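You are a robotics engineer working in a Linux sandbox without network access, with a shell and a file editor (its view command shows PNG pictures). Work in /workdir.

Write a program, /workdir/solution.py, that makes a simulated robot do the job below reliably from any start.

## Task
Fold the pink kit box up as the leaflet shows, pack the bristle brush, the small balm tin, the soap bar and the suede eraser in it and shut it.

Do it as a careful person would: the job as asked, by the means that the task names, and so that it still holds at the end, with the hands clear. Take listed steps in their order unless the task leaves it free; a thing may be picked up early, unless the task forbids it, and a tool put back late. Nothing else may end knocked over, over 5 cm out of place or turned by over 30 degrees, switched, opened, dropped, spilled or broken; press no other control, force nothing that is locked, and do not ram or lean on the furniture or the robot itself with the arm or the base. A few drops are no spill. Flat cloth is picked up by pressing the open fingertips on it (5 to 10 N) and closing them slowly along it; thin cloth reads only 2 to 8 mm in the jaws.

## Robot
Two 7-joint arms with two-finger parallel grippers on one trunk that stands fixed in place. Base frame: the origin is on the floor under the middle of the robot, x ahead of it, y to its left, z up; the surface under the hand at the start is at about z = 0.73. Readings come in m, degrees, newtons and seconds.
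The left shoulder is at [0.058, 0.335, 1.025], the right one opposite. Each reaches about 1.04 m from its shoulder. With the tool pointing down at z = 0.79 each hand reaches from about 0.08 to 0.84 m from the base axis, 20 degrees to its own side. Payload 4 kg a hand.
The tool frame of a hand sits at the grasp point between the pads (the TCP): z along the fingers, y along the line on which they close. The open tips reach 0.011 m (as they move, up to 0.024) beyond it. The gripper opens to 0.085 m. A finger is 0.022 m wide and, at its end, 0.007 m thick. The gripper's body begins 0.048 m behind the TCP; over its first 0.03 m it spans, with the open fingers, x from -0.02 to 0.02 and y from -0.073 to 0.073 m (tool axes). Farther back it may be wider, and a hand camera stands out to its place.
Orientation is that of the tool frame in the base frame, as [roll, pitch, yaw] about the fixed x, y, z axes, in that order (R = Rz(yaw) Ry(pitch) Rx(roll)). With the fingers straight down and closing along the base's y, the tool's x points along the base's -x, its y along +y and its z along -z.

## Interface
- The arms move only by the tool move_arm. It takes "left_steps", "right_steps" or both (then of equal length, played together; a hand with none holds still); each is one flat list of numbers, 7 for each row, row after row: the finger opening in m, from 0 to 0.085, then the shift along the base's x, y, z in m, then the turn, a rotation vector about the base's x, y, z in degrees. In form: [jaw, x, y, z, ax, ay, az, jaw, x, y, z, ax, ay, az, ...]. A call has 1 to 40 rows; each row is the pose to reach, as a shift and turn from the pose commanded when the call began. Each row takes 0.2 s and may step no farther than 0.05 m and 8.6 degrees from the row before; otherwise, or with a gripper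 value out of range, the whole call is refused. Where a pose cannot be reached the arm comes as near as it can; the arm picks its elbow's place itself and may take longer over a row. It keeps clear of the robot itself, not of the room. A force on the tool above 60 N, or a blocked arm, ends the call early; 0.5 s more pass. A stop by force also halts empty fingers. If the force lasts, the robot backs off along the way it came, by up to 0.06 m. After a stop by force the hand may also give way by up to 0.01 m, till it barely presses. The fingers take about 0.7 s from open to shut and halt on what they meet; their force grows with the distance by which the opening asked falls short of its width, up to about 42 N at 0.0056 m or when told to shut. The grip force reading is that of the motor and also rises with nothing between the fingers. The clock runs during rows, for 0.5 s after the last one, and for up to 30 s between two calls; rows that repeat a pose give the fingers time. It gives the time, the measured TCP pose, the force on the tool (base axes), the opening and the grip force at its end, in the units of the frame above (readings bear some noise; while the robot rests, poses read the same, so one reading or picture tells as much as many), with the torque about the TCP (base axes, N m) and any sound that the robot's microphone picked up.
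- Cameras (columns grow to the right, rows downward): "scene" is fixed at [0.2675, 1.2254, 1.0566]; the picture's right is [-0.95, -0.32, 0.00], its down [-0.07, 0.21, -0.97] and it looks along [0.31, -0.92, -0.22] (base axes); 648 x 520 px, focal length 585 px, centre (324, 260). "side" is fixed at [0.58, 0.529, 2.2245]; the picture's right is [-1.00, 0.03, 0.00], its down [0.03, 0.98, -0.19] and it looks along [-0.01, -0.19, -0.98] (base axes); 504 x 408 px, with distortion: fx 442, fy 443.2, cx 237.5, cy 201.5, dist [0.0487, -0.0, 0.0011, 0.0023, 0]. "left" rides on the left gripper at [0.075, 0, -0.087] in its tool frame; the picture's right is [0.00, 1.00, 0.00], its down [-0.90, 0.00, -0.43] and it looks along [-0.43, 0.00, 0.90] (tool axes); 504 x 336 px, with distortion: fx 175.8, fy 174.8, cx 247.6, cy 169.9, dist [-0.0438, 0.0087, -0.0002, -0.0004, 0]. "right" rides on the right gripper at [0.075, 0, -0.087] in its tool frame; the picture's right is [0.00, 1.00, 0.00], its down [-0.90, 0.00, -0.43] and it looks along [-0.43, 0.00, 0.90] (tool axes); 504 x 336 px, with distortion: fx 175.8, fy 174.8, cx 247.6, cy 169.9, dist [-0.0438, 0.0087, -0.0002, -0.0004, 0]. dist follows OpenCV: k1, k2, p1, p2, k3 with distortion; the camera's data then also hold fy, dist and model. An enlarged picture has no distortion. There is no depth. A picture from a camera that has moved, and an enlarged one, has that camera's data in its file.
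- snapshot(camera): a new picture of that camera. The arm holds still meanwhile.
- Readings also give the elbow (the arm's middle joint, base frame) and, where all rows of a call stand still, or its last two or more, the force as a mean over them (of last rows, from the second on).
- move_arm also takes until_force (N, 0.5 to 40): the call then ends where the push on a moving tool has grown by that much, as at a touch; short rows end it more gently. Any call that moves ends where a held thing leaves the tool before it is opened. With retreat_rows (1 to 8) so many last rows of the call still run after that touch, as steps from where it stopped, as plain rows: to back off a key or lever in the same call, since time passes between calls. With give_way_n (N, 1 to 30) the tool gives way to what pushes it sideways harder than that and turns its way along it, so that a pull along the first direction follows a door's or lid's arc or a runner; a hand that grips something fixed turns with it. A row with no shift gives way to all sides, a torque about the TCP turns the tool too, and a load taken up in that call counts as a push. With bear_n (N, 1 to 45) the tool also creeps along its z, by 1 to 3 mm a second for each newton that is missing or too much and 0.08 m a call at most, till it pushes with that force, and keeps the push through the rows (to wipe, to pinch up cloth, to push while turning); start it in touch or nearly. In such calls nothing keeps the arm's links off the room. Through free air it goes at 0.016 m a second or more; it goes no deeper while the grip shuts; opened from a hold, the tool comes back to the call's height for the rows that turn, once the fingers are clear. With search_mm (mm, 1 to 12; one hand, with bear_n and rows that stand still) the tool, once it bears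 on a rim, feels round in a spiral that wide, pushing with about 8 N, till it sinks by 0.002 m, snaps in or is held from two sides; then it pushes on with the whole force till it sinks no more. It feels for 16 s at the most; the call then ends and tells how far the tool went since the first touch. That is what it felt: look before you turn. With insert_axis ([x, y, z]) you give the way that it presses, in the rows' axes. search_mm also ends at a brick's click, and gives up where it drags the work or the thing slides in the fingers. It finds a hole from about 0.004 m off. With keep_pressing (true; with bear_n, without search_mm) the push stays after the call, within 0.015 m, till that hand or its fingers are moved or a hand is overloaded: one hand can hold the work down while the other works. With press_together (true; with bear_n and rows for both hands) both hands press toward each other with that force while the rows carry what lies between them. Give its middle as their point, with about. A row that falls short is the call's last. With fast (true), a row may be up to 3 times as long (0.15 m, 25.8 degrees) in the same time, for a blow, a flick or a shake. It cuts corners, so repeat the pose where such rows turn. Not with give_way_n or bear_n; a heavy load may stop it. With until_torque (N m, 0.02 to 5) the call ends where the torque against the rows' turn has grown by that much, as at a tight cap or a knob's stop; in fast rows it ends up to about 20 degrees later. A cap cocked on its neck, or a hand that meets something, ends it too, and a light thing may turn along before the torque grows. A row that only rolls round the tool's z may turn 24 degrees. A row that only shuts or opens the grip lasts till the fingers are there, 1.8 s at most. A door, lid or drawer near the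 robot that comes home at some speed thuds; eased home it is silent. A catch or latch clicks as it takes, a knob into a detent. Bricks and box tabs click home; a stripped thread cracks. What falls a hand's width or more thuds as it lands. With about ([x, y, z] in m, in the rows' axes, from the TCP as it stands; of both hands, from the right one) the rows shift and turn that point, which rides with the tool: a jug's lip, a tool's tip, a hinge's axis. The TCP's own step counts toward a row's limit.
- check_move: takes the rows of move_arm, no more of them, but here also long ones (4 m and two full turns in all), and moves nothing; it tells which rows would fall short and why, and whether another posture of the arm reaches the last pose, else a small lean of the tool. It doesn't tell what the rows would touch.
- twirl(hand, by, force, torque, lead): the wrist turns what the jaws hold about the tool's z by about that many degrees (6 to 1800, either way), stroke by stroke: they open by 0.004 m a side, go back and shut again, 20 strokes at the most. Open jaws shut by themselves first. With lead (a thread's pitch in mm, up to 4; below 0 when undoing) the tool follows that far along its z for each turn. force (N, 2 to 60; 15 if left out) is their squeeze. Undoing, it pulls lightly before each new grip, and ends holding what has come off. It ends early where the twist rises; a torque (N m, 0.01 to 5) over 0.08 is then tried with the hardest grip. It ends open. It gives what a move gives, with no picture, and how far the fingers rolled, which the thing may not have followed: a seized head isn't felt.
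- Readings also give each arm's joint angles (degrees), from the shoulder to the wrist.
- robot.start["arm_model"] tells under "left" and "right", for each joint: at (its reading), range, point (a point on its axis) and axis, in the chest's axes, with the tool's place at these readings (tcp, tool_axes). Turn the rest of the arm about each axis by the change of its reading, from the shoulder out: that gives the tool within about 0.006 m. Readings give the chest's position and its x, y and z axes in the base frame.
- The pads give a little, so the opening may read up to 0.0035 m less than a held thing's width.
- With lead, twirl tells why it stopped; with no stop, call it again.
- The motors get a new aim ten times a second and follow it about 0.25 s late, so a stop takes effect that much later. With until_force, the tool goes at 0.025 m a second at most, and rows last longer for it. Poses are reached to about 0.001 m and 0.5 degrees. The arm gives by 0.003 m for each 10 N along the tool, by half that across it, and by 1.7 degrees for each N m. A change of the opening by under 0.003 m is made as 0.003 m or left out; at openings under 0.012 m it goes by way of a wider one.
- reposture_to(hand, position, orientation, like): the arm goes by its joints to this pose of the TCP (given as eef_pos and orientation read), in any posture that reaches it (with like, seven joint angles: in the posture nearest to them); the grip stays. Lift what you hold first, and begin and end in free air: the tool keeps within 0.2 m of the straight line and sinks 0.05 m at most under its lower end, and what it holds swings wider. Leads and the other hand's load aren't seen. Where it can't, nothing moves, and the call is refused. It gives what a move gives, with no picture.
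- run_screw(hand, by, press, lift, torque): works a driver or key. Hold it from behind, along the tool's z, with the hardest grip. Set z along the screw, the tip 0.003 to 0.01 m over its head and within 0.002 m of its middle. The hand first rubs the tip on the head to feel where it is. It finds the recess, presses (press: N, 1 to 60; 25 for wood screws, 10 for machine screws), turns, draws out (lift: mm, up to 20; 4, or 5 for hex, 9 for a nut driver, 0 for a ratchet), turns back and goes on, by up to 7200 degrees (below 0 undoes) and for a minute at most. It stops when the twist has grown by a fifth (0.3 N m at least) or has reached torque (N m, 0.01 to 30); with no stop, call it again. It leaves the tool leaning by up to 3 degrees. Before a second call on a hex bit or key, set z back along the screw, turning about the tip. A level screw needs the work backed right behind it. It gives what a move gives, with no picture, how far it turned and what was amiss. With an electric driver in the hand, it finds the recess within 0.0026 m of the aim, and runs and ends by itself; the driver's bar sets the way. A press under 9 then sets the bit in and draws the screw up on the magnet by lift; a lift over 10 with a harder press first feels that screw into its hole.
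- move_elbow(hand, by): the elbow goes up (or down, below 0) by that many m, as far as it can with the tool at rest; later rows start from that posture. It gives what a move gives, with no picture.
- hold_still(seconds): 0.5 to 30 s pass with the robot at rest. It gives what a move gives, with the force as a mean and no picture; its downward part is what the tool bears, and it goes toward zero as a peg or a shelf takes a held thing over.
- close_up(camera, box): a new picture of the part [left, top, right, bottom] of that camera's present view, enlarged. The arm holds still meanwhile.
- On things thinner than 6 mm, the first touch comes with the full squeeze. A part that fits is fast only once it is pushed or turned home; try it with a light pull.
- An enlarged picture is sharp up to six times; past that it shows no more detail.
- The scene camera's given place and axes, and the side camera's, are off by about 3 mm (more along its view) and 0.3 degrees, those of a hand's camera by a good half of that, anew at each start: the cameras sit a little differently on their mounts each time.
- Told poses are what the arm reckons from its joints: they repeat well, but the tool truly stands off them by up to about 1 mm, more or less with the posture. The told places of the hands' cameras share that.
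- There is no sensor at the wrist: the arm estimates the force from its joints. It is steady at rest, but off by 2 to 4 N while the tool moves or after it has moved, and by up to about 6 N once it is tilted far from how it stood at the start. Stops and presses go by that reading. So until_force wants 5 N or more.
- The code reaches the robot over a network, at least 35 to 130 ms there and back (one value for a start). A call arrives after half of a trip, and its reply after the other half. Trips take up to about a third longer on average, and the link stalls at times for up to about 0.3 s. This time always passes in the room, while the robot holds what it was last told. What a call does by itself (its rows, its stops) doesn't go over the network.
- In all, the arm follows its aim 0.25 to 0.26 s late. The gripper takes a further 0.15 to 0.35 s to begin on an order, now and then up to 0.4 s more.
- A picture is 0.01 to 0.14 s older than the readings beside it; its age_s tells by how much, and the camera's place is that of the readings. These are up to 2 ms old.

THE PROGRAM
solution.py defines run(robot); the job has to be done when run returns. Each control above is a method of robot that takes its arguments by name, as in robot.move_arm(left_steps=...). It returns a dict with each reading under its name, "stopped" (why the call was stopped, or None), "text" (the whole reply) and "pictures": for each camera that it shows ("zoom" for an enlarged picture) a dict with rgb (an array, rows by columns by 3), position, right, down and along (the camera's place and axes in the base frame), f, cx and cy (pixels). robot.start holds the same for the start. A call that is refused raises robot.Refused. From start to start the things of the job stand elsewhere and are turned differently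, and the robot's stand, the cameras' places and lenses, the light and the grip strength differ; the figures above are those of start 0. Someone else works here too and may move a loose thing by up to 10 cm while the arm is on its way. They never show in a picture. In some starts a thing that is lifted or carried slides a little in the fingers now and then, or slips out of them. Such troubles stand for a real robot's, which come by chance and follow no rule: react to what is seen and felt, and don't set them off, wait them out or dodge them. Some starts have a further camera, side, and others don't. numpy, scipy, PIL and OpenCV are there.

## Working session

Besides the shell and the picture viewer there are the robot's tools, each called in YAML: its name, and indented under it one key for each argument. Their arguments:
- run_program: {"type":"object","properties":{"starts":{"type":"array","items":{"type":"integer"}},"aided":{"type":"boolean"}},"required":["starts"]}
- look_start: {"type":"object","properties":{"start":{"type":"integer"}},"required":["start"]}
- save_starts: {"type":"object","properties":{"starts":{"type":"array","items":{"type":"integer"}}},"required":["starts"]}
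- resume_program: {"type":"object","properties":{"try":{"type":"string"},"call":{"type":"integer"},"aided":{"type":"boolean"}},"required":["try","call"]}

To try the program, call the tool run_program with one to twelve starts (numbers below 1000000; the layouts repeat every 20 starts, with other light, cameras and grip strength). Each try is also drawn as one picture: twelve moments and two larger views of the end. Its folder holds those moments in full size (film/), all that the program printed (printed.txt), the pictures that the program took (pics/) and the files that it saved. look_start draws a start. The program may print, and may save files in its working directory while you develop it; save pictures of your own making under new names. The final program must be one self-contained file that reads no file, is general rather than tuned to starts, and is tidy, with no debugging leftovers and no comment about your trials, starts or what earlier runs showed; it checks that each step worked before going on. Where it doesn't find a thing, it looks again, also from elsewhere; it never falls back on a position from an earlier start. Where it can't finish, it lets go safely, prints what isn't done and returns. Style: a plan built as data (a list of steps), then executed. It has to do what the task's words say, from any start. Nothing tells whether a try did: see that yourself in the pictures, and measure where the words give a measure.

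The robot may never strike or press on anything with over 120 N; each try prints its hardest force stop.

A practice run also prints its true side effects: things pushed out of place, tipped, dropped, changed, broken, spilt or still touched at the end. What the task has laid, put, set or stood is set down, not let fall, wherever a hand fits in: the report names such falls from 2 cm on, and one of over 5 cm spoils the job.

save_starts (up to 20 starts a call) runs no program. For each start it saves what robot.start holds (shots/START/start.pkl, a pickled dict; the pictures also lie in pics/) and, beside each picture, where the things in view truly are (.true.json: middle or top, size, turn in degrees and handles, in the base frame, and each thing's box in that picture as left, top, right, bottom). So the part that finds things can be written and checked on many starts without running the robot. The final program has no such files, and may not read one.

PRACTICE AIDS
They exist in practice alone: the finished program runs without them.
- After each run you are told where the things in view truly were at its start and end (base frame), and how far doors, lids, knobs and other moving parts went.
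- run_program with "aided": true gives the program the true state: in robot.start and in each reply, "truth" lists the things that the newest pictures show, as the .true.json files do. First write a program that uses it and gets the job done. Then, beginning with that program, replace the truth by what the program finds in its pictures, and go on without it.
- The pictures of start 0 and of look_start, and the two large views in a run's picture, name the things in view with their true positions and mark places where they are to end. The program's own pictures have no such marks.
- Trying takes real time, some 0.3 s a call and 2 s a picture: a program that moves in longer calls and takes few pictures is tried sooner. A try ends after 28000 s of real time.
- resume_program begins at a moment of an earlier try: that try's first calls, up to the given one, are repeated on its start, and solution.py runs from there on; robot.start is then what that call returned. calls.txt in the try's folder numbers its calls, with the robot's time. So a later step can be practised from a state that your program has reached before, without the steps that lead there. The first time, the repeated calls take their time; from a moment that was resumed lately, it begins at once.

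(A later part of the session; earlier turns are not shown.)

```bash
cd /workdir && ls && cat src/a_rig.py && cat src/dev.py && cat e1.py && cat mk.sh
```

```text
__pycache__
e1.py
lib0.py
mk.sh
mont.py
pics
rect.py
rect2.py
runs
shots
solution.py
src
start0
v
import numpy as np
import cv2
from scipy.spatial.transform import Rotation as Rot

HANDS = ("left", "right")
SIGN = {"left": 1, "right": -1}
OTHER = {"left": "right", "right": "left"}
DOWN = np.diag([1.0, -1.0, -1.0])


class Failed(Exception):
    """A step could not be carried out."""


def vec(*values):
    return np.array(values, float)


def sin(degrees):
    return np.sin(np.radians(degrees))


def cos(degrees):
    return np.cos(np.radians(degrees))


def turn(axis, degrees):
    return Rot.from_rotvec(np.asarray(axis, float) * degrees, degrees=True).as_matrix()


def tool_axes(heading, lean):
    """Tool pointing down, its camera toward `heading`, its body leaning by (toward x, toward y) degrees."""
    return turn((-lean[1], lean[0], 0), 1) @ turn((0, 0, 1), heading) @ DOWN


def tip_reach(jaw):
    """How far the fingertips reach beyond the TCP at this opening."""
    return np.sqrt(0.0575 ** 2 - (jaw / 2 - 0.0055) ** 2) - 0.033


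def pose(point, heading, lean=(0, 0), jaw=0.0, spot=(0, 0, 0)):
    """The pose [x, y, z, heading, lean x, lean y, jaw] that brings a spot of the fingertips to a point."""
    tcp = point - tool_axes(heading, lean) @ (np.asarray(spot, float) + (0, 0, tip_reach(jaw)))
    return np.r_[tcp, heading, lean, jaw]


class Arms:
    """Moves the hands through absolute poses and keeps track of what was last commanded."""

    def __init__(self, robot):
        self.robot, self.state = robot, robot.start
        self.aim = {}
        for hand in HANDS:
            wound = self.state[hand + "_joint angles"][6] * np.sign(self.state["arm_model"][hand]["axis"][6][2])
            self.aim[hand] = self.measured(hand, wound)

    def call(self, name, **arguments):
        reply = getattr(self.robot, name)(**arguments)
        if "left_eef_pos" in reply:
            self.state = reply
        return reply

    def measured(self, hand, near=None):
        near = self.aim[hand][3] if near is None else near
        axes = Rot.from_euler("xyz", self.state[hand + "_orientation"], degrees=True).as_matrix()
        up = -axes[:, 2]
        lean = up[:2] / max(np.hypot(*up[:2]), 1e-9) * np.degrees(np.arctan2(np.hypot(*up[:2]), up[2]))
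        ahead = turn((lean[1], -lean[0], 0), 1) @ axes[:, 0]
        heading = near + (np.degrees(np.arctan2(ahead[1], ahead[0])) - near + 180) % 360 - 180
        return np.r_[self.state[hand + "_eef_pos"], heading, lean, np.clip(self.width(hand), 0, 0.085)]

    def width(self, hand):
        return self.state[hand + "_gripper_width"]

    def force(self, hand):
        return np.array(self.state[hand + "_contact_force"])

    def move(self, paths, step=0.04, **options):
        """Run {hand: [pose, ...]} in rows of at most `step` m. Returns why it was stopped, or None."""
        rows = {hand: [] for hand in paths}
        last = {hand: self.aim[hand] for hand in paths}
        for k in range(max(map(len, paths.values()))):
            goal = {hand: path[min(k, len(path) - 1)] for hand, path in paths.items()}
            gaps = [goal[hand] - last[hand] for hand in paths]
            count = max(max(np.linalg.norm(d[:3]) / step, (abs(d[3]) + np.hypot(*d[4:6])) / 8.2) for d in gaps)
            count = max(1, int(np.ceil(count - 1e-6)))
            for hand in paths:
                rows[hand] += list(np.linspace(last[hand], goal[hand], count + 1)[1:])
            last = goal
        for first in range(0, len(next(iter(rows.values()))), 40):
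            part = {hand: poses[first:first + 40] for hand, poses in rows.items()}
            steps = {hand + "_steps": self.steps(hand, poses) for hand, poses in part.items()}
            reply = self.call("move_arm", **steps, **options)
            stopped = reply["stopped"] or ("out of reach" if "out of reach" in reply["text"] else None)
            for hand, poses in part.items():
                self.aim[hand] = np.r_[self.measured(hand, poses[-1][3])[:6], poses[-1][6]] if stopped else poses[-1]
            if stopped:
                return stopped
        return None

    def steps(self, hand, poses):
        start = self.aim[hand]
        back = tool_axes(start[3], start[4:6]).T
        numbers = []
        for q in poses:
            spin = Rot.from_matrix(tool_axes(q[3], q[4:6]) @ back).as_rotvec(degrees=True)
            numbers += [float(np.clip(q[6], 0, 0.085)), *(q[:3] - start[:3]).tolist(), *spin.tolist()]
        return numbers

# ---------------------------------------------------------------- development helpers
import time, pickle
np.set_printoptions(precision=1, suppress=True, linewidth=200)
SHORT={'left side':'sL','right side':'sR','left front ear':'feL','right front ear':'feR','left back ear':'beL','right back ear':'beR','front wall':'fw','wall top':'top','inner wall':'in','back wall':'bw','lid':'lid','left lid wing':'wL','right lid wing':'wR','lid flap':'flap'}
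TRUTH={}
HIDE=set()
_call=Arms.call
NCALL=[0]
def note(r):
    if r.get('truth'): TRUTH['fresh']=set()
    for t in r.get('truth') or []:
        n=t['name'].replace('pink kit box ',''); n=SHORT.get(n,n); TRUTH[n]=t; TRUTH['fresh'].add(n)
def call(self,name,**a):
    r=_call(self,name,**a); note(r)
    if name not in('check_move',): NCALL[0]+=1
    if r.get('stopped') and 'as much as was asked' not in r['stopped']: print('   STOP',NCALL[0],r['stopped'][:200])
    for l in r['text'].split('\n'):
        if any(w in l for w in ('sound','heard','short','click','thud')): print('   NOTE',NCALL[0],l[:200])
    return r
Arms.call=call
def show(job,tag,hand=None):
    b=TRUTH['pink kit box']; a=job.arms
    o=f"[{NCALL[0]}] {tag}: "+' '.join(f"{k}{'' if k in TRUTH['fresh'] else '?'}={TRUTH[k]['now']:.0f}" for k in SHORT.values() if k in TRUTH and abs(TRUTH[k]['now'])>1.4 and k not in HIDE)
    o+=f" box {b['centre'][0]*1000:.0f},{b['centre'][1]*1000:.0f},{b['yaw']+90:.0f}"+(f" tilt {b['tilt']}" if b['tilt'] else '')
    for h in ([hand] if hand in HANDS else HANDS if hand else []):
        o+=f" | {h[0]} err{(a.measured(h)-a.aim[h])[:3]*1000} F{a.force(h)}"
    print(o)
_cams={}
def zoom(job,cam,p,half=0.12):
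    a=job.arms
    if cam not in _cams or cam in HANDS: _cams[cam]=(cam not in HANDS and a.robot.start['pictures'].get(cam)) or a.call('snapshot',camera=cam)['pictures'][cam]
    c=_cams[cam]; d=job.box.point(*p)-c['position']; z=d@c['along']
    u=c['cx']+c['f']*(d@c['right'])/z; v=c['cy']+c['f']*(d@c['down'])/z; k=c['f']*half/z
    H,W=c['rgb'].shape[:2]
    return a.call('close_up',camera=cam,box=[int(max(0,u-k)),int(max(0,v-k*.8)),int(min(W,u+k)),int(min(H,v+k*.8))])
def true_box(job):
    b=TRUTH['pink kit box']; job.box.place=vec(b['centre'][0],b['centre'][1],b['yaw']+90)
    if 'sL' in TRUTH['fresh'] and 'sR' in TRUTH['fresh'] and 'fw' in TRUTH['fresh'] and 'bw' in TRUTH['fresh']:
        job.box.place[:2]=np.mean([b['centre'][:2]]+[TRUTH[k]['pivot'][:2] for k in('sL','sR','fw','bw')],axis=0)
    for k in SHORT.values():
        if k in TRUTH: job.box.angle[k]=TRUTH[k]['now']

_move=Arms.move
AIMS={}
def move(self,*a,**k):
    r=_move(self,*a,**k); AIMS[round(self.state['time'],1)]={h:self.aim[h].tolist() for h in HANDS}
    pickle.dump(AIMS,open('aims.pkl','wb')); return r
Arms.move=move
def resumed(robot,heads=None,aims=None):
    note(robot.start); robot.start.setdefault('arm_model',{'left':{'axis':[[0,0,-1]]*7},'right':{'axis':[[0,0,1]]*7}}); robot.start.setdefault('pictures',{})
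    job=Job(robot); true_box(job)
    if aims:
        for h in HANDS: job.arms.aim[h]=np.array(aims[h])
    print({h:job.arms.aim[h].round(3).tolist() for h in HANDS})
    return job
def run(robot):
    HIDE.update('feL feR fw top in sL sR beL beR'.split())
    job=resumed(robot); job.arms.aim['left'][6]=job.arms.aim['right'][6]=0
    job.lower_lid(); true_box(job)
    job.shut_lid()
cat src/a_rig.py src/b_job.py src/dev.py e1.py > solution.py; python3 -m py_compile solution.py
```

```bash
cd /workdir && cat src/b_job.py
```

```text
TABLE = 0.73
HALF_X, HALF_Y, WALL = 0.0765, 0.0915, 0.0495


class Box:
    def __init__(self):
        self.place = vec(0, 0, 0)
        self.angle = {}

    def point(self, x, y, z):
        return vec(*self.place[:2], TABLE) + turn((0, 0, 1), self.place[2]) @ vec(x, y, z)

    def pose(self, point, heading, lean=(0, 0), jaw=0.0, spot=(0, 0, 0)):
        yaw = self.place[2]
        return pose(self.point(*point), heading + yaw, turn((0, 0, 1), yaw)[:2, :2] @ lean, jaw, spot)


def raised(q, by):
    return q + vec(0, 0, by, 0, 0, 0, 0)


def at_height(q, z):
    return np.r_[q[:2], TABLE + z, q[3:]]


def toward(degrees):
    return vec(cos(degrees), sin(degrees))


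class Job:
    def __init__(self, robot):
        self.arms, self.box = Arms(robot), Box()

    def go(self, hand, path, **options):
        return self.arms.move({hand: path}, **options)

    def unwind(self):
        paths = {}
        for hand in HANDS:
            q = self.arms.aim[hand].copy()
            q[3], q[6] = np.clip(q[3], -100, 100), 0
            paths[hand] = [q]
        self.arms.move(paths)

    def travel(self, goals, height=0.12):
        paths = {}
        for hand, goal in goals.items():
            now = self.arms.aim[hand]
            paths[hand] = [at_height(now, max(height, now[2] - TABLE)), at_height(goal, max(height, goal[2] - TABLE)), goal]
        self.arms.move(paths)

    def holder(self, x, y, heading, lean):
        return self.box.pose((x, y, 0.003 + 0.011 * sin(np.hypot(*lean))), heading, lean)

    def press(self, hand, q, force, sideways=(0, 0)):
        """Press down at q till the hand bears with about that force and pushes sideways as asked."""
        arms = self.arms
        free, want = arms.force(hand), -vec(*sideways, -force)
        goal = raised(q, -force / 3000)
        for _ in range(4):
            self.go(hand, [goal], step=0.008)
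            miss = want - (arms.force(hand) - free)
            if abs(miss[2]) < 0.12 * force and np.linalg.norm(miss[:2]) < 4:
                break
            goal = goal - np.r_[np.clip(miss / (1600, 1600, 2300), -0.009, 0.009), 0, 0, 0, 0]

    def let_go(self, hand, by=0.01):
        q = np.r_[self.arms.measured(hand)[:3], self.arms.aim[hand][3:]]
        self.go(hand, [q, raised(q, by)], step=0.015)

    def lift_edge(self, hand, hinge, out, length, heading, hold, angle, force=28):
        box, arms = self.box, self.arms
        u = toward(out)
        spot = (-0.011 * cos(heading - out), 0, 0)
        shift = vec(0, 0)
        tip = lambda r, z: box.pose((*(hinge + (r + shift[0]) * u), z + shift[1]), heading, 1.5 * u, spot=spot)
        ahead = turn((0, 0, 1), box.place[2])[:2, :2] @ u
        self.travel({hand: tip(length + 0.008, 0.02), OTHER[hand]: raised(hold, 0.008)})
        self.press(OTHER[hand], hold, 42, 9 * ahead)
        self.go(hand, [tip(length + 0.008, 0.005), tip(length + 0.008, -0.002), tip(length + 0.008, -0.002)])
        shift[1] = arms.measured(hand)[2] - tip(length, 0)[2]
        r = length - force / 2100
        self.go(hand, [tip(length + 0.008, -0.001), tip(r, -0.001)], step=0.005)
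        for _ in range(3):
            push = arms.force(hand)[:2] @ ahead
            if push > force - 2: break
            r -= min(0.009, (force - push) / 1400)
            self.go(hand, [tip(r, -0.001)], step=0.005)
        lag = (arms.measured(hand) - arms.aim[hand])[:2] @ ahead
        shift[0] = r + lag - length
        show(self, f'edge lag={lag*1000:.1f} shift={shift*1000}', 'both')
        self.go(hand, [tip((length - lag) * cos(a), (length - 0.008) * sin(a)) for a in np.linspace(0, angle, 7)[1:]]); show(self, 'up', hand)
        self.go(hand, [tip(length + 0.008, (length - 0.012) * sin(angle))], step=0.012); show(self, 'flip', hand)
        return tip, lag

    def flip(self, hand, hinge, out, length, heading, hold, depth):
        tip, lag = self.lift_edge(hand, hinge, out, length, heading, hold, 38)
        self.go(hand, [tip(length + 0.008, 0.005), tip(length + 0.008, 0), tip(length + 0.008, 0), tip(length, 0), tip(length - 0.5 * lag, 0)])
        h = length - 0.0085
        arc = [tip((length - lag * k) * cos(a), h * sin(a)) for a, k in ((12, .5), (24, .4), (36, .25), (50, .1), (65, 0))]
        over = [tip(h * cos(a) + 0.0015 * sin(a), 0.0015 + h * sin(a) - 0.0015 * cos(a)) for a in [*np.arange(80, depth - 4, 14), depth, depth]]
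        self.go(hand, arc + over); show(self, 'over', hand)
        self.go(hand, over[-3::-1] + [tip(0.035, 0.04)]); show(self, 'rest', hand)

    def raise_side(self, hand):
        s = SIGN[hand]
        self.flip(hand, vec(0, s * HALF_Y), 90 * s, WALL, 90 * s, self.holder(0, -0.03 * s, -90 * s, (0, -25 * s)), 140)

    def fold_ear(self, hand, end, depth):
        s, box = SIGN[hand], self.box
        def tip(a, r=0.046):
            side = np.interp(a, (0, 60, 120), (76, 80, 76))
            out = HALF_Y + 0.03 * cos(side)
            return box.pose((end * (0.0735 + r * cos(a) + 0.011 * sin(a)), s * (out - r * sin(a) + 0.014 * cos(a)), 0.028), 90 * s)
        self.travel({hand: tip(-20)}, 0.09)
        path = [tip(a) for a in np.arange(0, depth + 1, 15)]
        self.go(hand, path); show(self, 'ear', hand)
        self.go(hand, path[-2:3:-1] + [raised(path[3], 0.05)]); show(self, 'rest')

    def nudge_side(self, hand):
        s = SIGN[hand]
        tip = lambda y: self.box.pose((0, s * y, 0.028), 90 * s, spot=(-0.011, 0, 0))
        self.travel({hand: tip(0.14)}, 0.09)
        self.go(hand, [tip(0.0935), tip(0.0935), tip(0.125)], step=0.015); show(self, 'nudge')

    @staticmethod
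    def chain(wall, top, inner, reach):
        """The point (x, z) on the outside of the inner wall, `reach` from its crease."""
        way = lambda a: vec(-cos(a), sin(a))
        a = wall + top + inner
        return vec(-HALF_X, 0.0015) + 0.0485 * way(wall) + 0.007 * way(wall + top) + reach * way(a) + 0.0015 * way(a - 90)

    def lift_front(self):
        hold = self.holder(0.03, 0, 0, (20, 10))
        self.lift_edge('right', vec(-0.132, 0), 180, 0.0475, 0, hold, 41)
        tip = lambda x, z: self.box.pose((x, 0, z), 0, spot=(0.011, 0, 0))
        path = [tip(*(self.chain(w, t, i, 0.0475) + (push, -0.014))) for w, t, i, push in ((3, 8, 14, .002), (8, 14, 20, .005), (15, 25, 22, .005), (28, 33, 22, .003))]
        path += [tip(*(self.chain(w, 35, 22, 0.035) + (0.002, 0))) for w in (45, 58, 70, 78)]
        self.go('right', [tip(-0.188, 0.005), tip(-0.188, 0.001), tip(-0.188, 0.001), tip(-0.175, 0.001)] + path, step=0.015); show(self, 'front up', 'right')
        self.go('right', [raised(path[-2], 0.005), raised(path[-3], 0.01), tip(-0.16, 0.1)], step=0.02); show(self, 'front rest')
        self.let_go('left')

    def stand_sides(self):
        box = self.box
        around = lambda y, z, jaw: box.pose((-0.015, y, z), 180, jaw=jaw)
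        ears = lambda y, z: box.pose((0.079, y, z), 0, jaw=0.085)
        self.travel({'right': around(-0.104, 0.07, 0.05), 'left': ears(0.014, 0.075)}, 0.13)
        self.go('right', [around(-0.104, 0.008, 0.05), around(-0.098, 0.007, 0.028), around(-0.0935, 0.006, 0.014), around(-0.0915, 0.005, 0.006)], step=0.02); show(self, 'around', 'right')
        self.go('left', [ears(0.014, 0.058), ears(0.007, 0.05), ears(0, 0.044)], step=0.008); show(self, 'ears', 'left')
        self.press('left', ears(0, 0.044), 20); show(self, 'ears', 'left')
        self.go('right', [around(-0.0915, 0.006, 0.025), around(-0.0915, 0.07, 0.025)]); show(self, 'off')
        zoom(self, 'scene', (0.03, 0, 0.03), 0.15)

    def roll_front(self):
        box, hand = self.box, 'right'
        shut = lambda x, z: box.pose((x, 0, z + 0.002), -90, (0, -12))
        self.travel({hand: shut(-0.175, 0.06)}, 0.13)
        for x, z in ((-81, 67), (-67, 59), (-63, 53), (-60, 48), (-57, 42), (-57, 36)):
            self.go(hand, [shut(x / 1000, z / 1000)], step=0.012); show(self, f'crease {x} {z}', hand)
        zoom(self, 'scene', (-0.05, 0, 0.03), 0.13)
        fingers = lambda x, z, front=-0.078: box.pose(((x + front) / 2, 0, z + 0.002), -90, (0, -12), jaw=x - front)
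        self.go(hand, [shut(-0.055, 0.066), fingers(-0.05, 0.066, -0.11), fingers(-0.038, 0.062, -0.11)]); show(self, 'open', hand)
        for x, z, f in ((-32, 48, -105), (-30, 38, -90), (-33, 28, -78), (-41, 18, -78), (-50, 13, -78), (-60, 13, -78), (-69, 13, -78)):
            self.go(hand, [fingers(x / 1000, z / 1000, f / 1000)] * 2, step=0.012); show(self, f'roll {x} {z} w={self.arms.width(hand)*1000:.1f} g={self.arms.state["right_grip_force"]}', hand)
            if x in (-33, -50, -69): zoom(self, 'scene', (-0.05, 0, 0.03), 0.13)
        self.go(hand, [fingers(-0.06, 0.013, -0.086)] * 3); show(self, 'open')
        self.go(hand, [fingers(-0.06, 0.07, -0.086)]); show(self, 'up')
        zoom(self, 'scene', (-0.05, 0, 0.03), 0.13)

    def fold_wing(self, hand):
        s = SIGN[hand]
        self.flip(hand, vec(0.21, s * 0.087), 90 * s, 0.041, 90 * s, self.holder(0.2, -0.035 * s, -90 * s, (0, -25 * s)), 98)

    def tuck_ear(self, hand, depth=178):
        s, box = SIGN[hand], self.box
        tip = lambda a, r=0.044: box.pose((0.0735 + r * cos(a) + 0.011 * sin(a), s * (HALF_Y - r * sin(a) + 0.0125 * cos(a)), 0.028), 90 * s)
        self.travel({hand: tip(50)}, 0.09)
        path = [tip(a) for a in np.linspace(50, depth, 9)]
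        self.go(hand, path + path[-1:]); show(self, 'ear', hand)
        self.go(hand, path[-2:1:-1] + [raised(path[1], 0.05)]); show(self, 'rest')

    def fold_flap(self):
        self.flip('left', vec(0.27, 0), 0, 0.0405, 0, self.holder(0.16, -0.01, -90, (-10, -25)), 186)

    def behind_lid(self, wall, lid=0, reach=0.124):
        """The pose of the shut left hand that holds the back wall and the lid at these angles."""
        if lid == 0:
            x, z = HALF_X + np.interp(wall, (20, 50), (0.191, 0.194)) * cos(wall) + 0.0015 * sin(wall), 0.194 * sin(wall) - 0.02
        else:
            x, z = HALF_X - reach * sin(lid) + 0.0015 * cos(lid), 0.05 + reach * cos(lid) + 0.0015 * sin(lid)
        return self.box.pose((x, 0, z), 0, spot=(-0.011, 0, 0))

    def raise_back(self):
        box = self.box
        hold = self.holder(-0.025, -0.01, -90, (-10, -25))
        def flap(a, jaw, up=0.015):
            return box.pose((HALF_X + 0.194 * cos(a) - up * sin(a), 0, 0.0015 + 0.194 * sin(a) + up * cos(a)), -90, (-a, 0), jaw)
        self.travel({'left': flap(0, 0.03, 0.055), 'right': raised(hold, 0.008)}, 0.1)
        self.press('right', hold, 20)
        self.go('left', [flap(0, 0.03), flap(0, 0.0), flap(0, 0.0)]); show(self, f'pinch w={self.arms.width("left")}', 'both')
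        self.go('left', [flap(a, 0) for a in (8, 16, 24, 32, 40, 48)]); show(self, 'lifted', 'both')
        self.go('left', [flap(a, 0) for a in (40, 32, 24, 18)] + [flap(18, 0.03)] * 2 + [flap(18, 0.03, 0.06)]); show(self, 'released', 'both')
        start = self.behind_lid(8) + np.r_[box.point(0.014, 0, 0) - box.point(0, 0, 0), 0, 0, 0, 0]
        self.travel({'left': start}, 0.14); show(self, 'behind', 'left')
        for angles in ((8, 15, 22), (30, 40), (50, 60, 70, 80, 90)):
            self.go('left', [self.behind_lid(a) for a in angles], step=0.025); show(self, f'up {angles[-1]}', 'left')
        self.go('left', [self.behind_lid(90, a) for a in (8, 16, 25)], step=0.025); show(self, 'over', 'left')
        zoom(self, 'scene', (0.05, 0, 0.08), 0.2)
        self.go('left', [self.behind_lid(90, 8)] + [self.behind_lid(a) for a in (85, 70, 55, 40, 30)]); show(self, 'rest', 'left')
        self.let_go('right'); show(self, 'free')

    def pack(self, name, width, place, heading):
        box, arms = self.box, self.arms
        t = TRUTH[name]
        hand = 'right'
        at = vec(*t['centre'][:2], t['foot_top_z'][0] + 0.004)
        yaw = heading if 'tin' in name else t['yaw']
        take = lambda jaw: np.r_[pose(at, yaw, jaw=width)[:6], jaw]
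        self.travel({hand: take(width + 0.02)}, 0.11)
        self.go(hand, [take(width - 0.005)] * 3); show(self, f'grip {name} w={arms.width(hand)*1000:.1f} g={arms.state[hand+"_grip_force"]}', hand)
        put = lambda z, jaw: np.r_[box.pose((*place, z), heading, jaw=width)[:6], jaw]
        self.travel({hand: put(0.018, width - 0.005)}, 0.11)
        self.go(hand, [put(0.004, width - 0.005)], step=0.005, until_force=6); show(self, 'down', hand)
        q = arms.aim[hand].copy(); q[6] = width + 0.01
        self.go(hand, [q, q, q, at_height(q, 0.11)])

    def straddle(self, hand, lid, depth=0.0, lift=0.0):
        """One fingertip lies on the lid, the other beside its wing, `depth` inside the wing's upright place."""
        s, jaw, slope = SIGN[hand], 0.066, 90 - lid
        ahead = np.interp(lid, (41, 62), (0.08, 0.094))
        x, z = HALF_X - ahead, 0.05 + (ahead * sin(slope) + 0.0015) / cos(slope)
        return self.box.pose((x + 0.011, s * (0.0885 - depth), z - jaw * sin(35) + lift), 0, (0, 35 * s), jaw, (0, -s * jaw / 2, 0))

    def lower_lid(self):
        box = self.box
        self.guide()
        self.travel({'left': self.behind_lid(28) + np.r_[0.008, 0, 0, 0, 0, 0, 0]}, 0.22)
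        self.go('left', [self.behind_lid(a) for a in (32, 40, 50, 60, 70, 80, 90)] + [self.behind_lid(90, a) for a in (10, 20, 30, 38, 44, 41)], step=0.025); show(self, 'up', 'both')
        self.let_go('right'); show(self, 'let go')
        self.go('right', [box.pose((-0.1, -0.16, 0.1), 90, (-10, -25)), self.straddle('right', 41, -0.075, 0.01), self.straddle('right', 41, -0.035, 0.006), self.straddle('right', 41, -0.035)]); show(self, 'right on', 'both')
        self.go('left', [raised(self.arms.aim['left'], 0.02), self.straddle('left', 41, -0.035, 0.04), self.straddle('left', 41, -0.035)]); show(self, 'left on', 'both')
        both = lambda *ways: self.arms.move({h: [self.straddle(h, *w) for w in ways] for h in HANDS}, step=0.01)
        both((41, 0.0)); show(self, 'squeeze', 'both')
        both((41, 0.006)); show(self, 'squeeze', 'both')
        for a in (48, 55, 61):
            both((a, 0.006)); show(self, f'lid {a}', 'both')
        both((61, -0.015)); show(self, 'ease', 'both')
        both((61, -0.015, 0.04)); show(self, 'lift', 'both')

    def guide(self):
        guide = self.box.pose((-0.059, 0, 0.061), 180, (-25, 0), spot=(-0.011, 0, 0))
        self.travel({'right': raised(guide, 0.01)}, 0.12)
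        self.press('right', guide, 15); show(self, 'guide', 'right')

    def shut_lid(self):
        box = self.box
        self.guide()
        self.travel({'left': self.behind_lid(90, 55, 0.095)}, 0.16)
        for lids in ((64,), (69,), (74,), (79,)):
            self.go('left', [self.behind_lid(90, a, 0.095) for a in lids], step=0.015); show(self, f'lid {lids[-1]}', 'both')
        self.go('right', [box.pose((-0.085, 0, 0.07), 180, (-25, 0), spot=(-0.011, 0, 0)), box.pose((-0.11, -0.08, 0.1), 180, (-15, -10))]); show(self, 'away')
        for a in (84, 88, 92, 95):
            self.go('left', [self.behind_lid(90, a, 0.095)], step=0.015, until_force=25); show(self, f'lid {a}', 'left')
        self.let_go('left', 0.1); show(self, 'free')
        self.arms.call('hold_still', seconds=10); show(self, 'later')
        zoom(self, 'scene', (0, 0, 0.06), 0.14)
```

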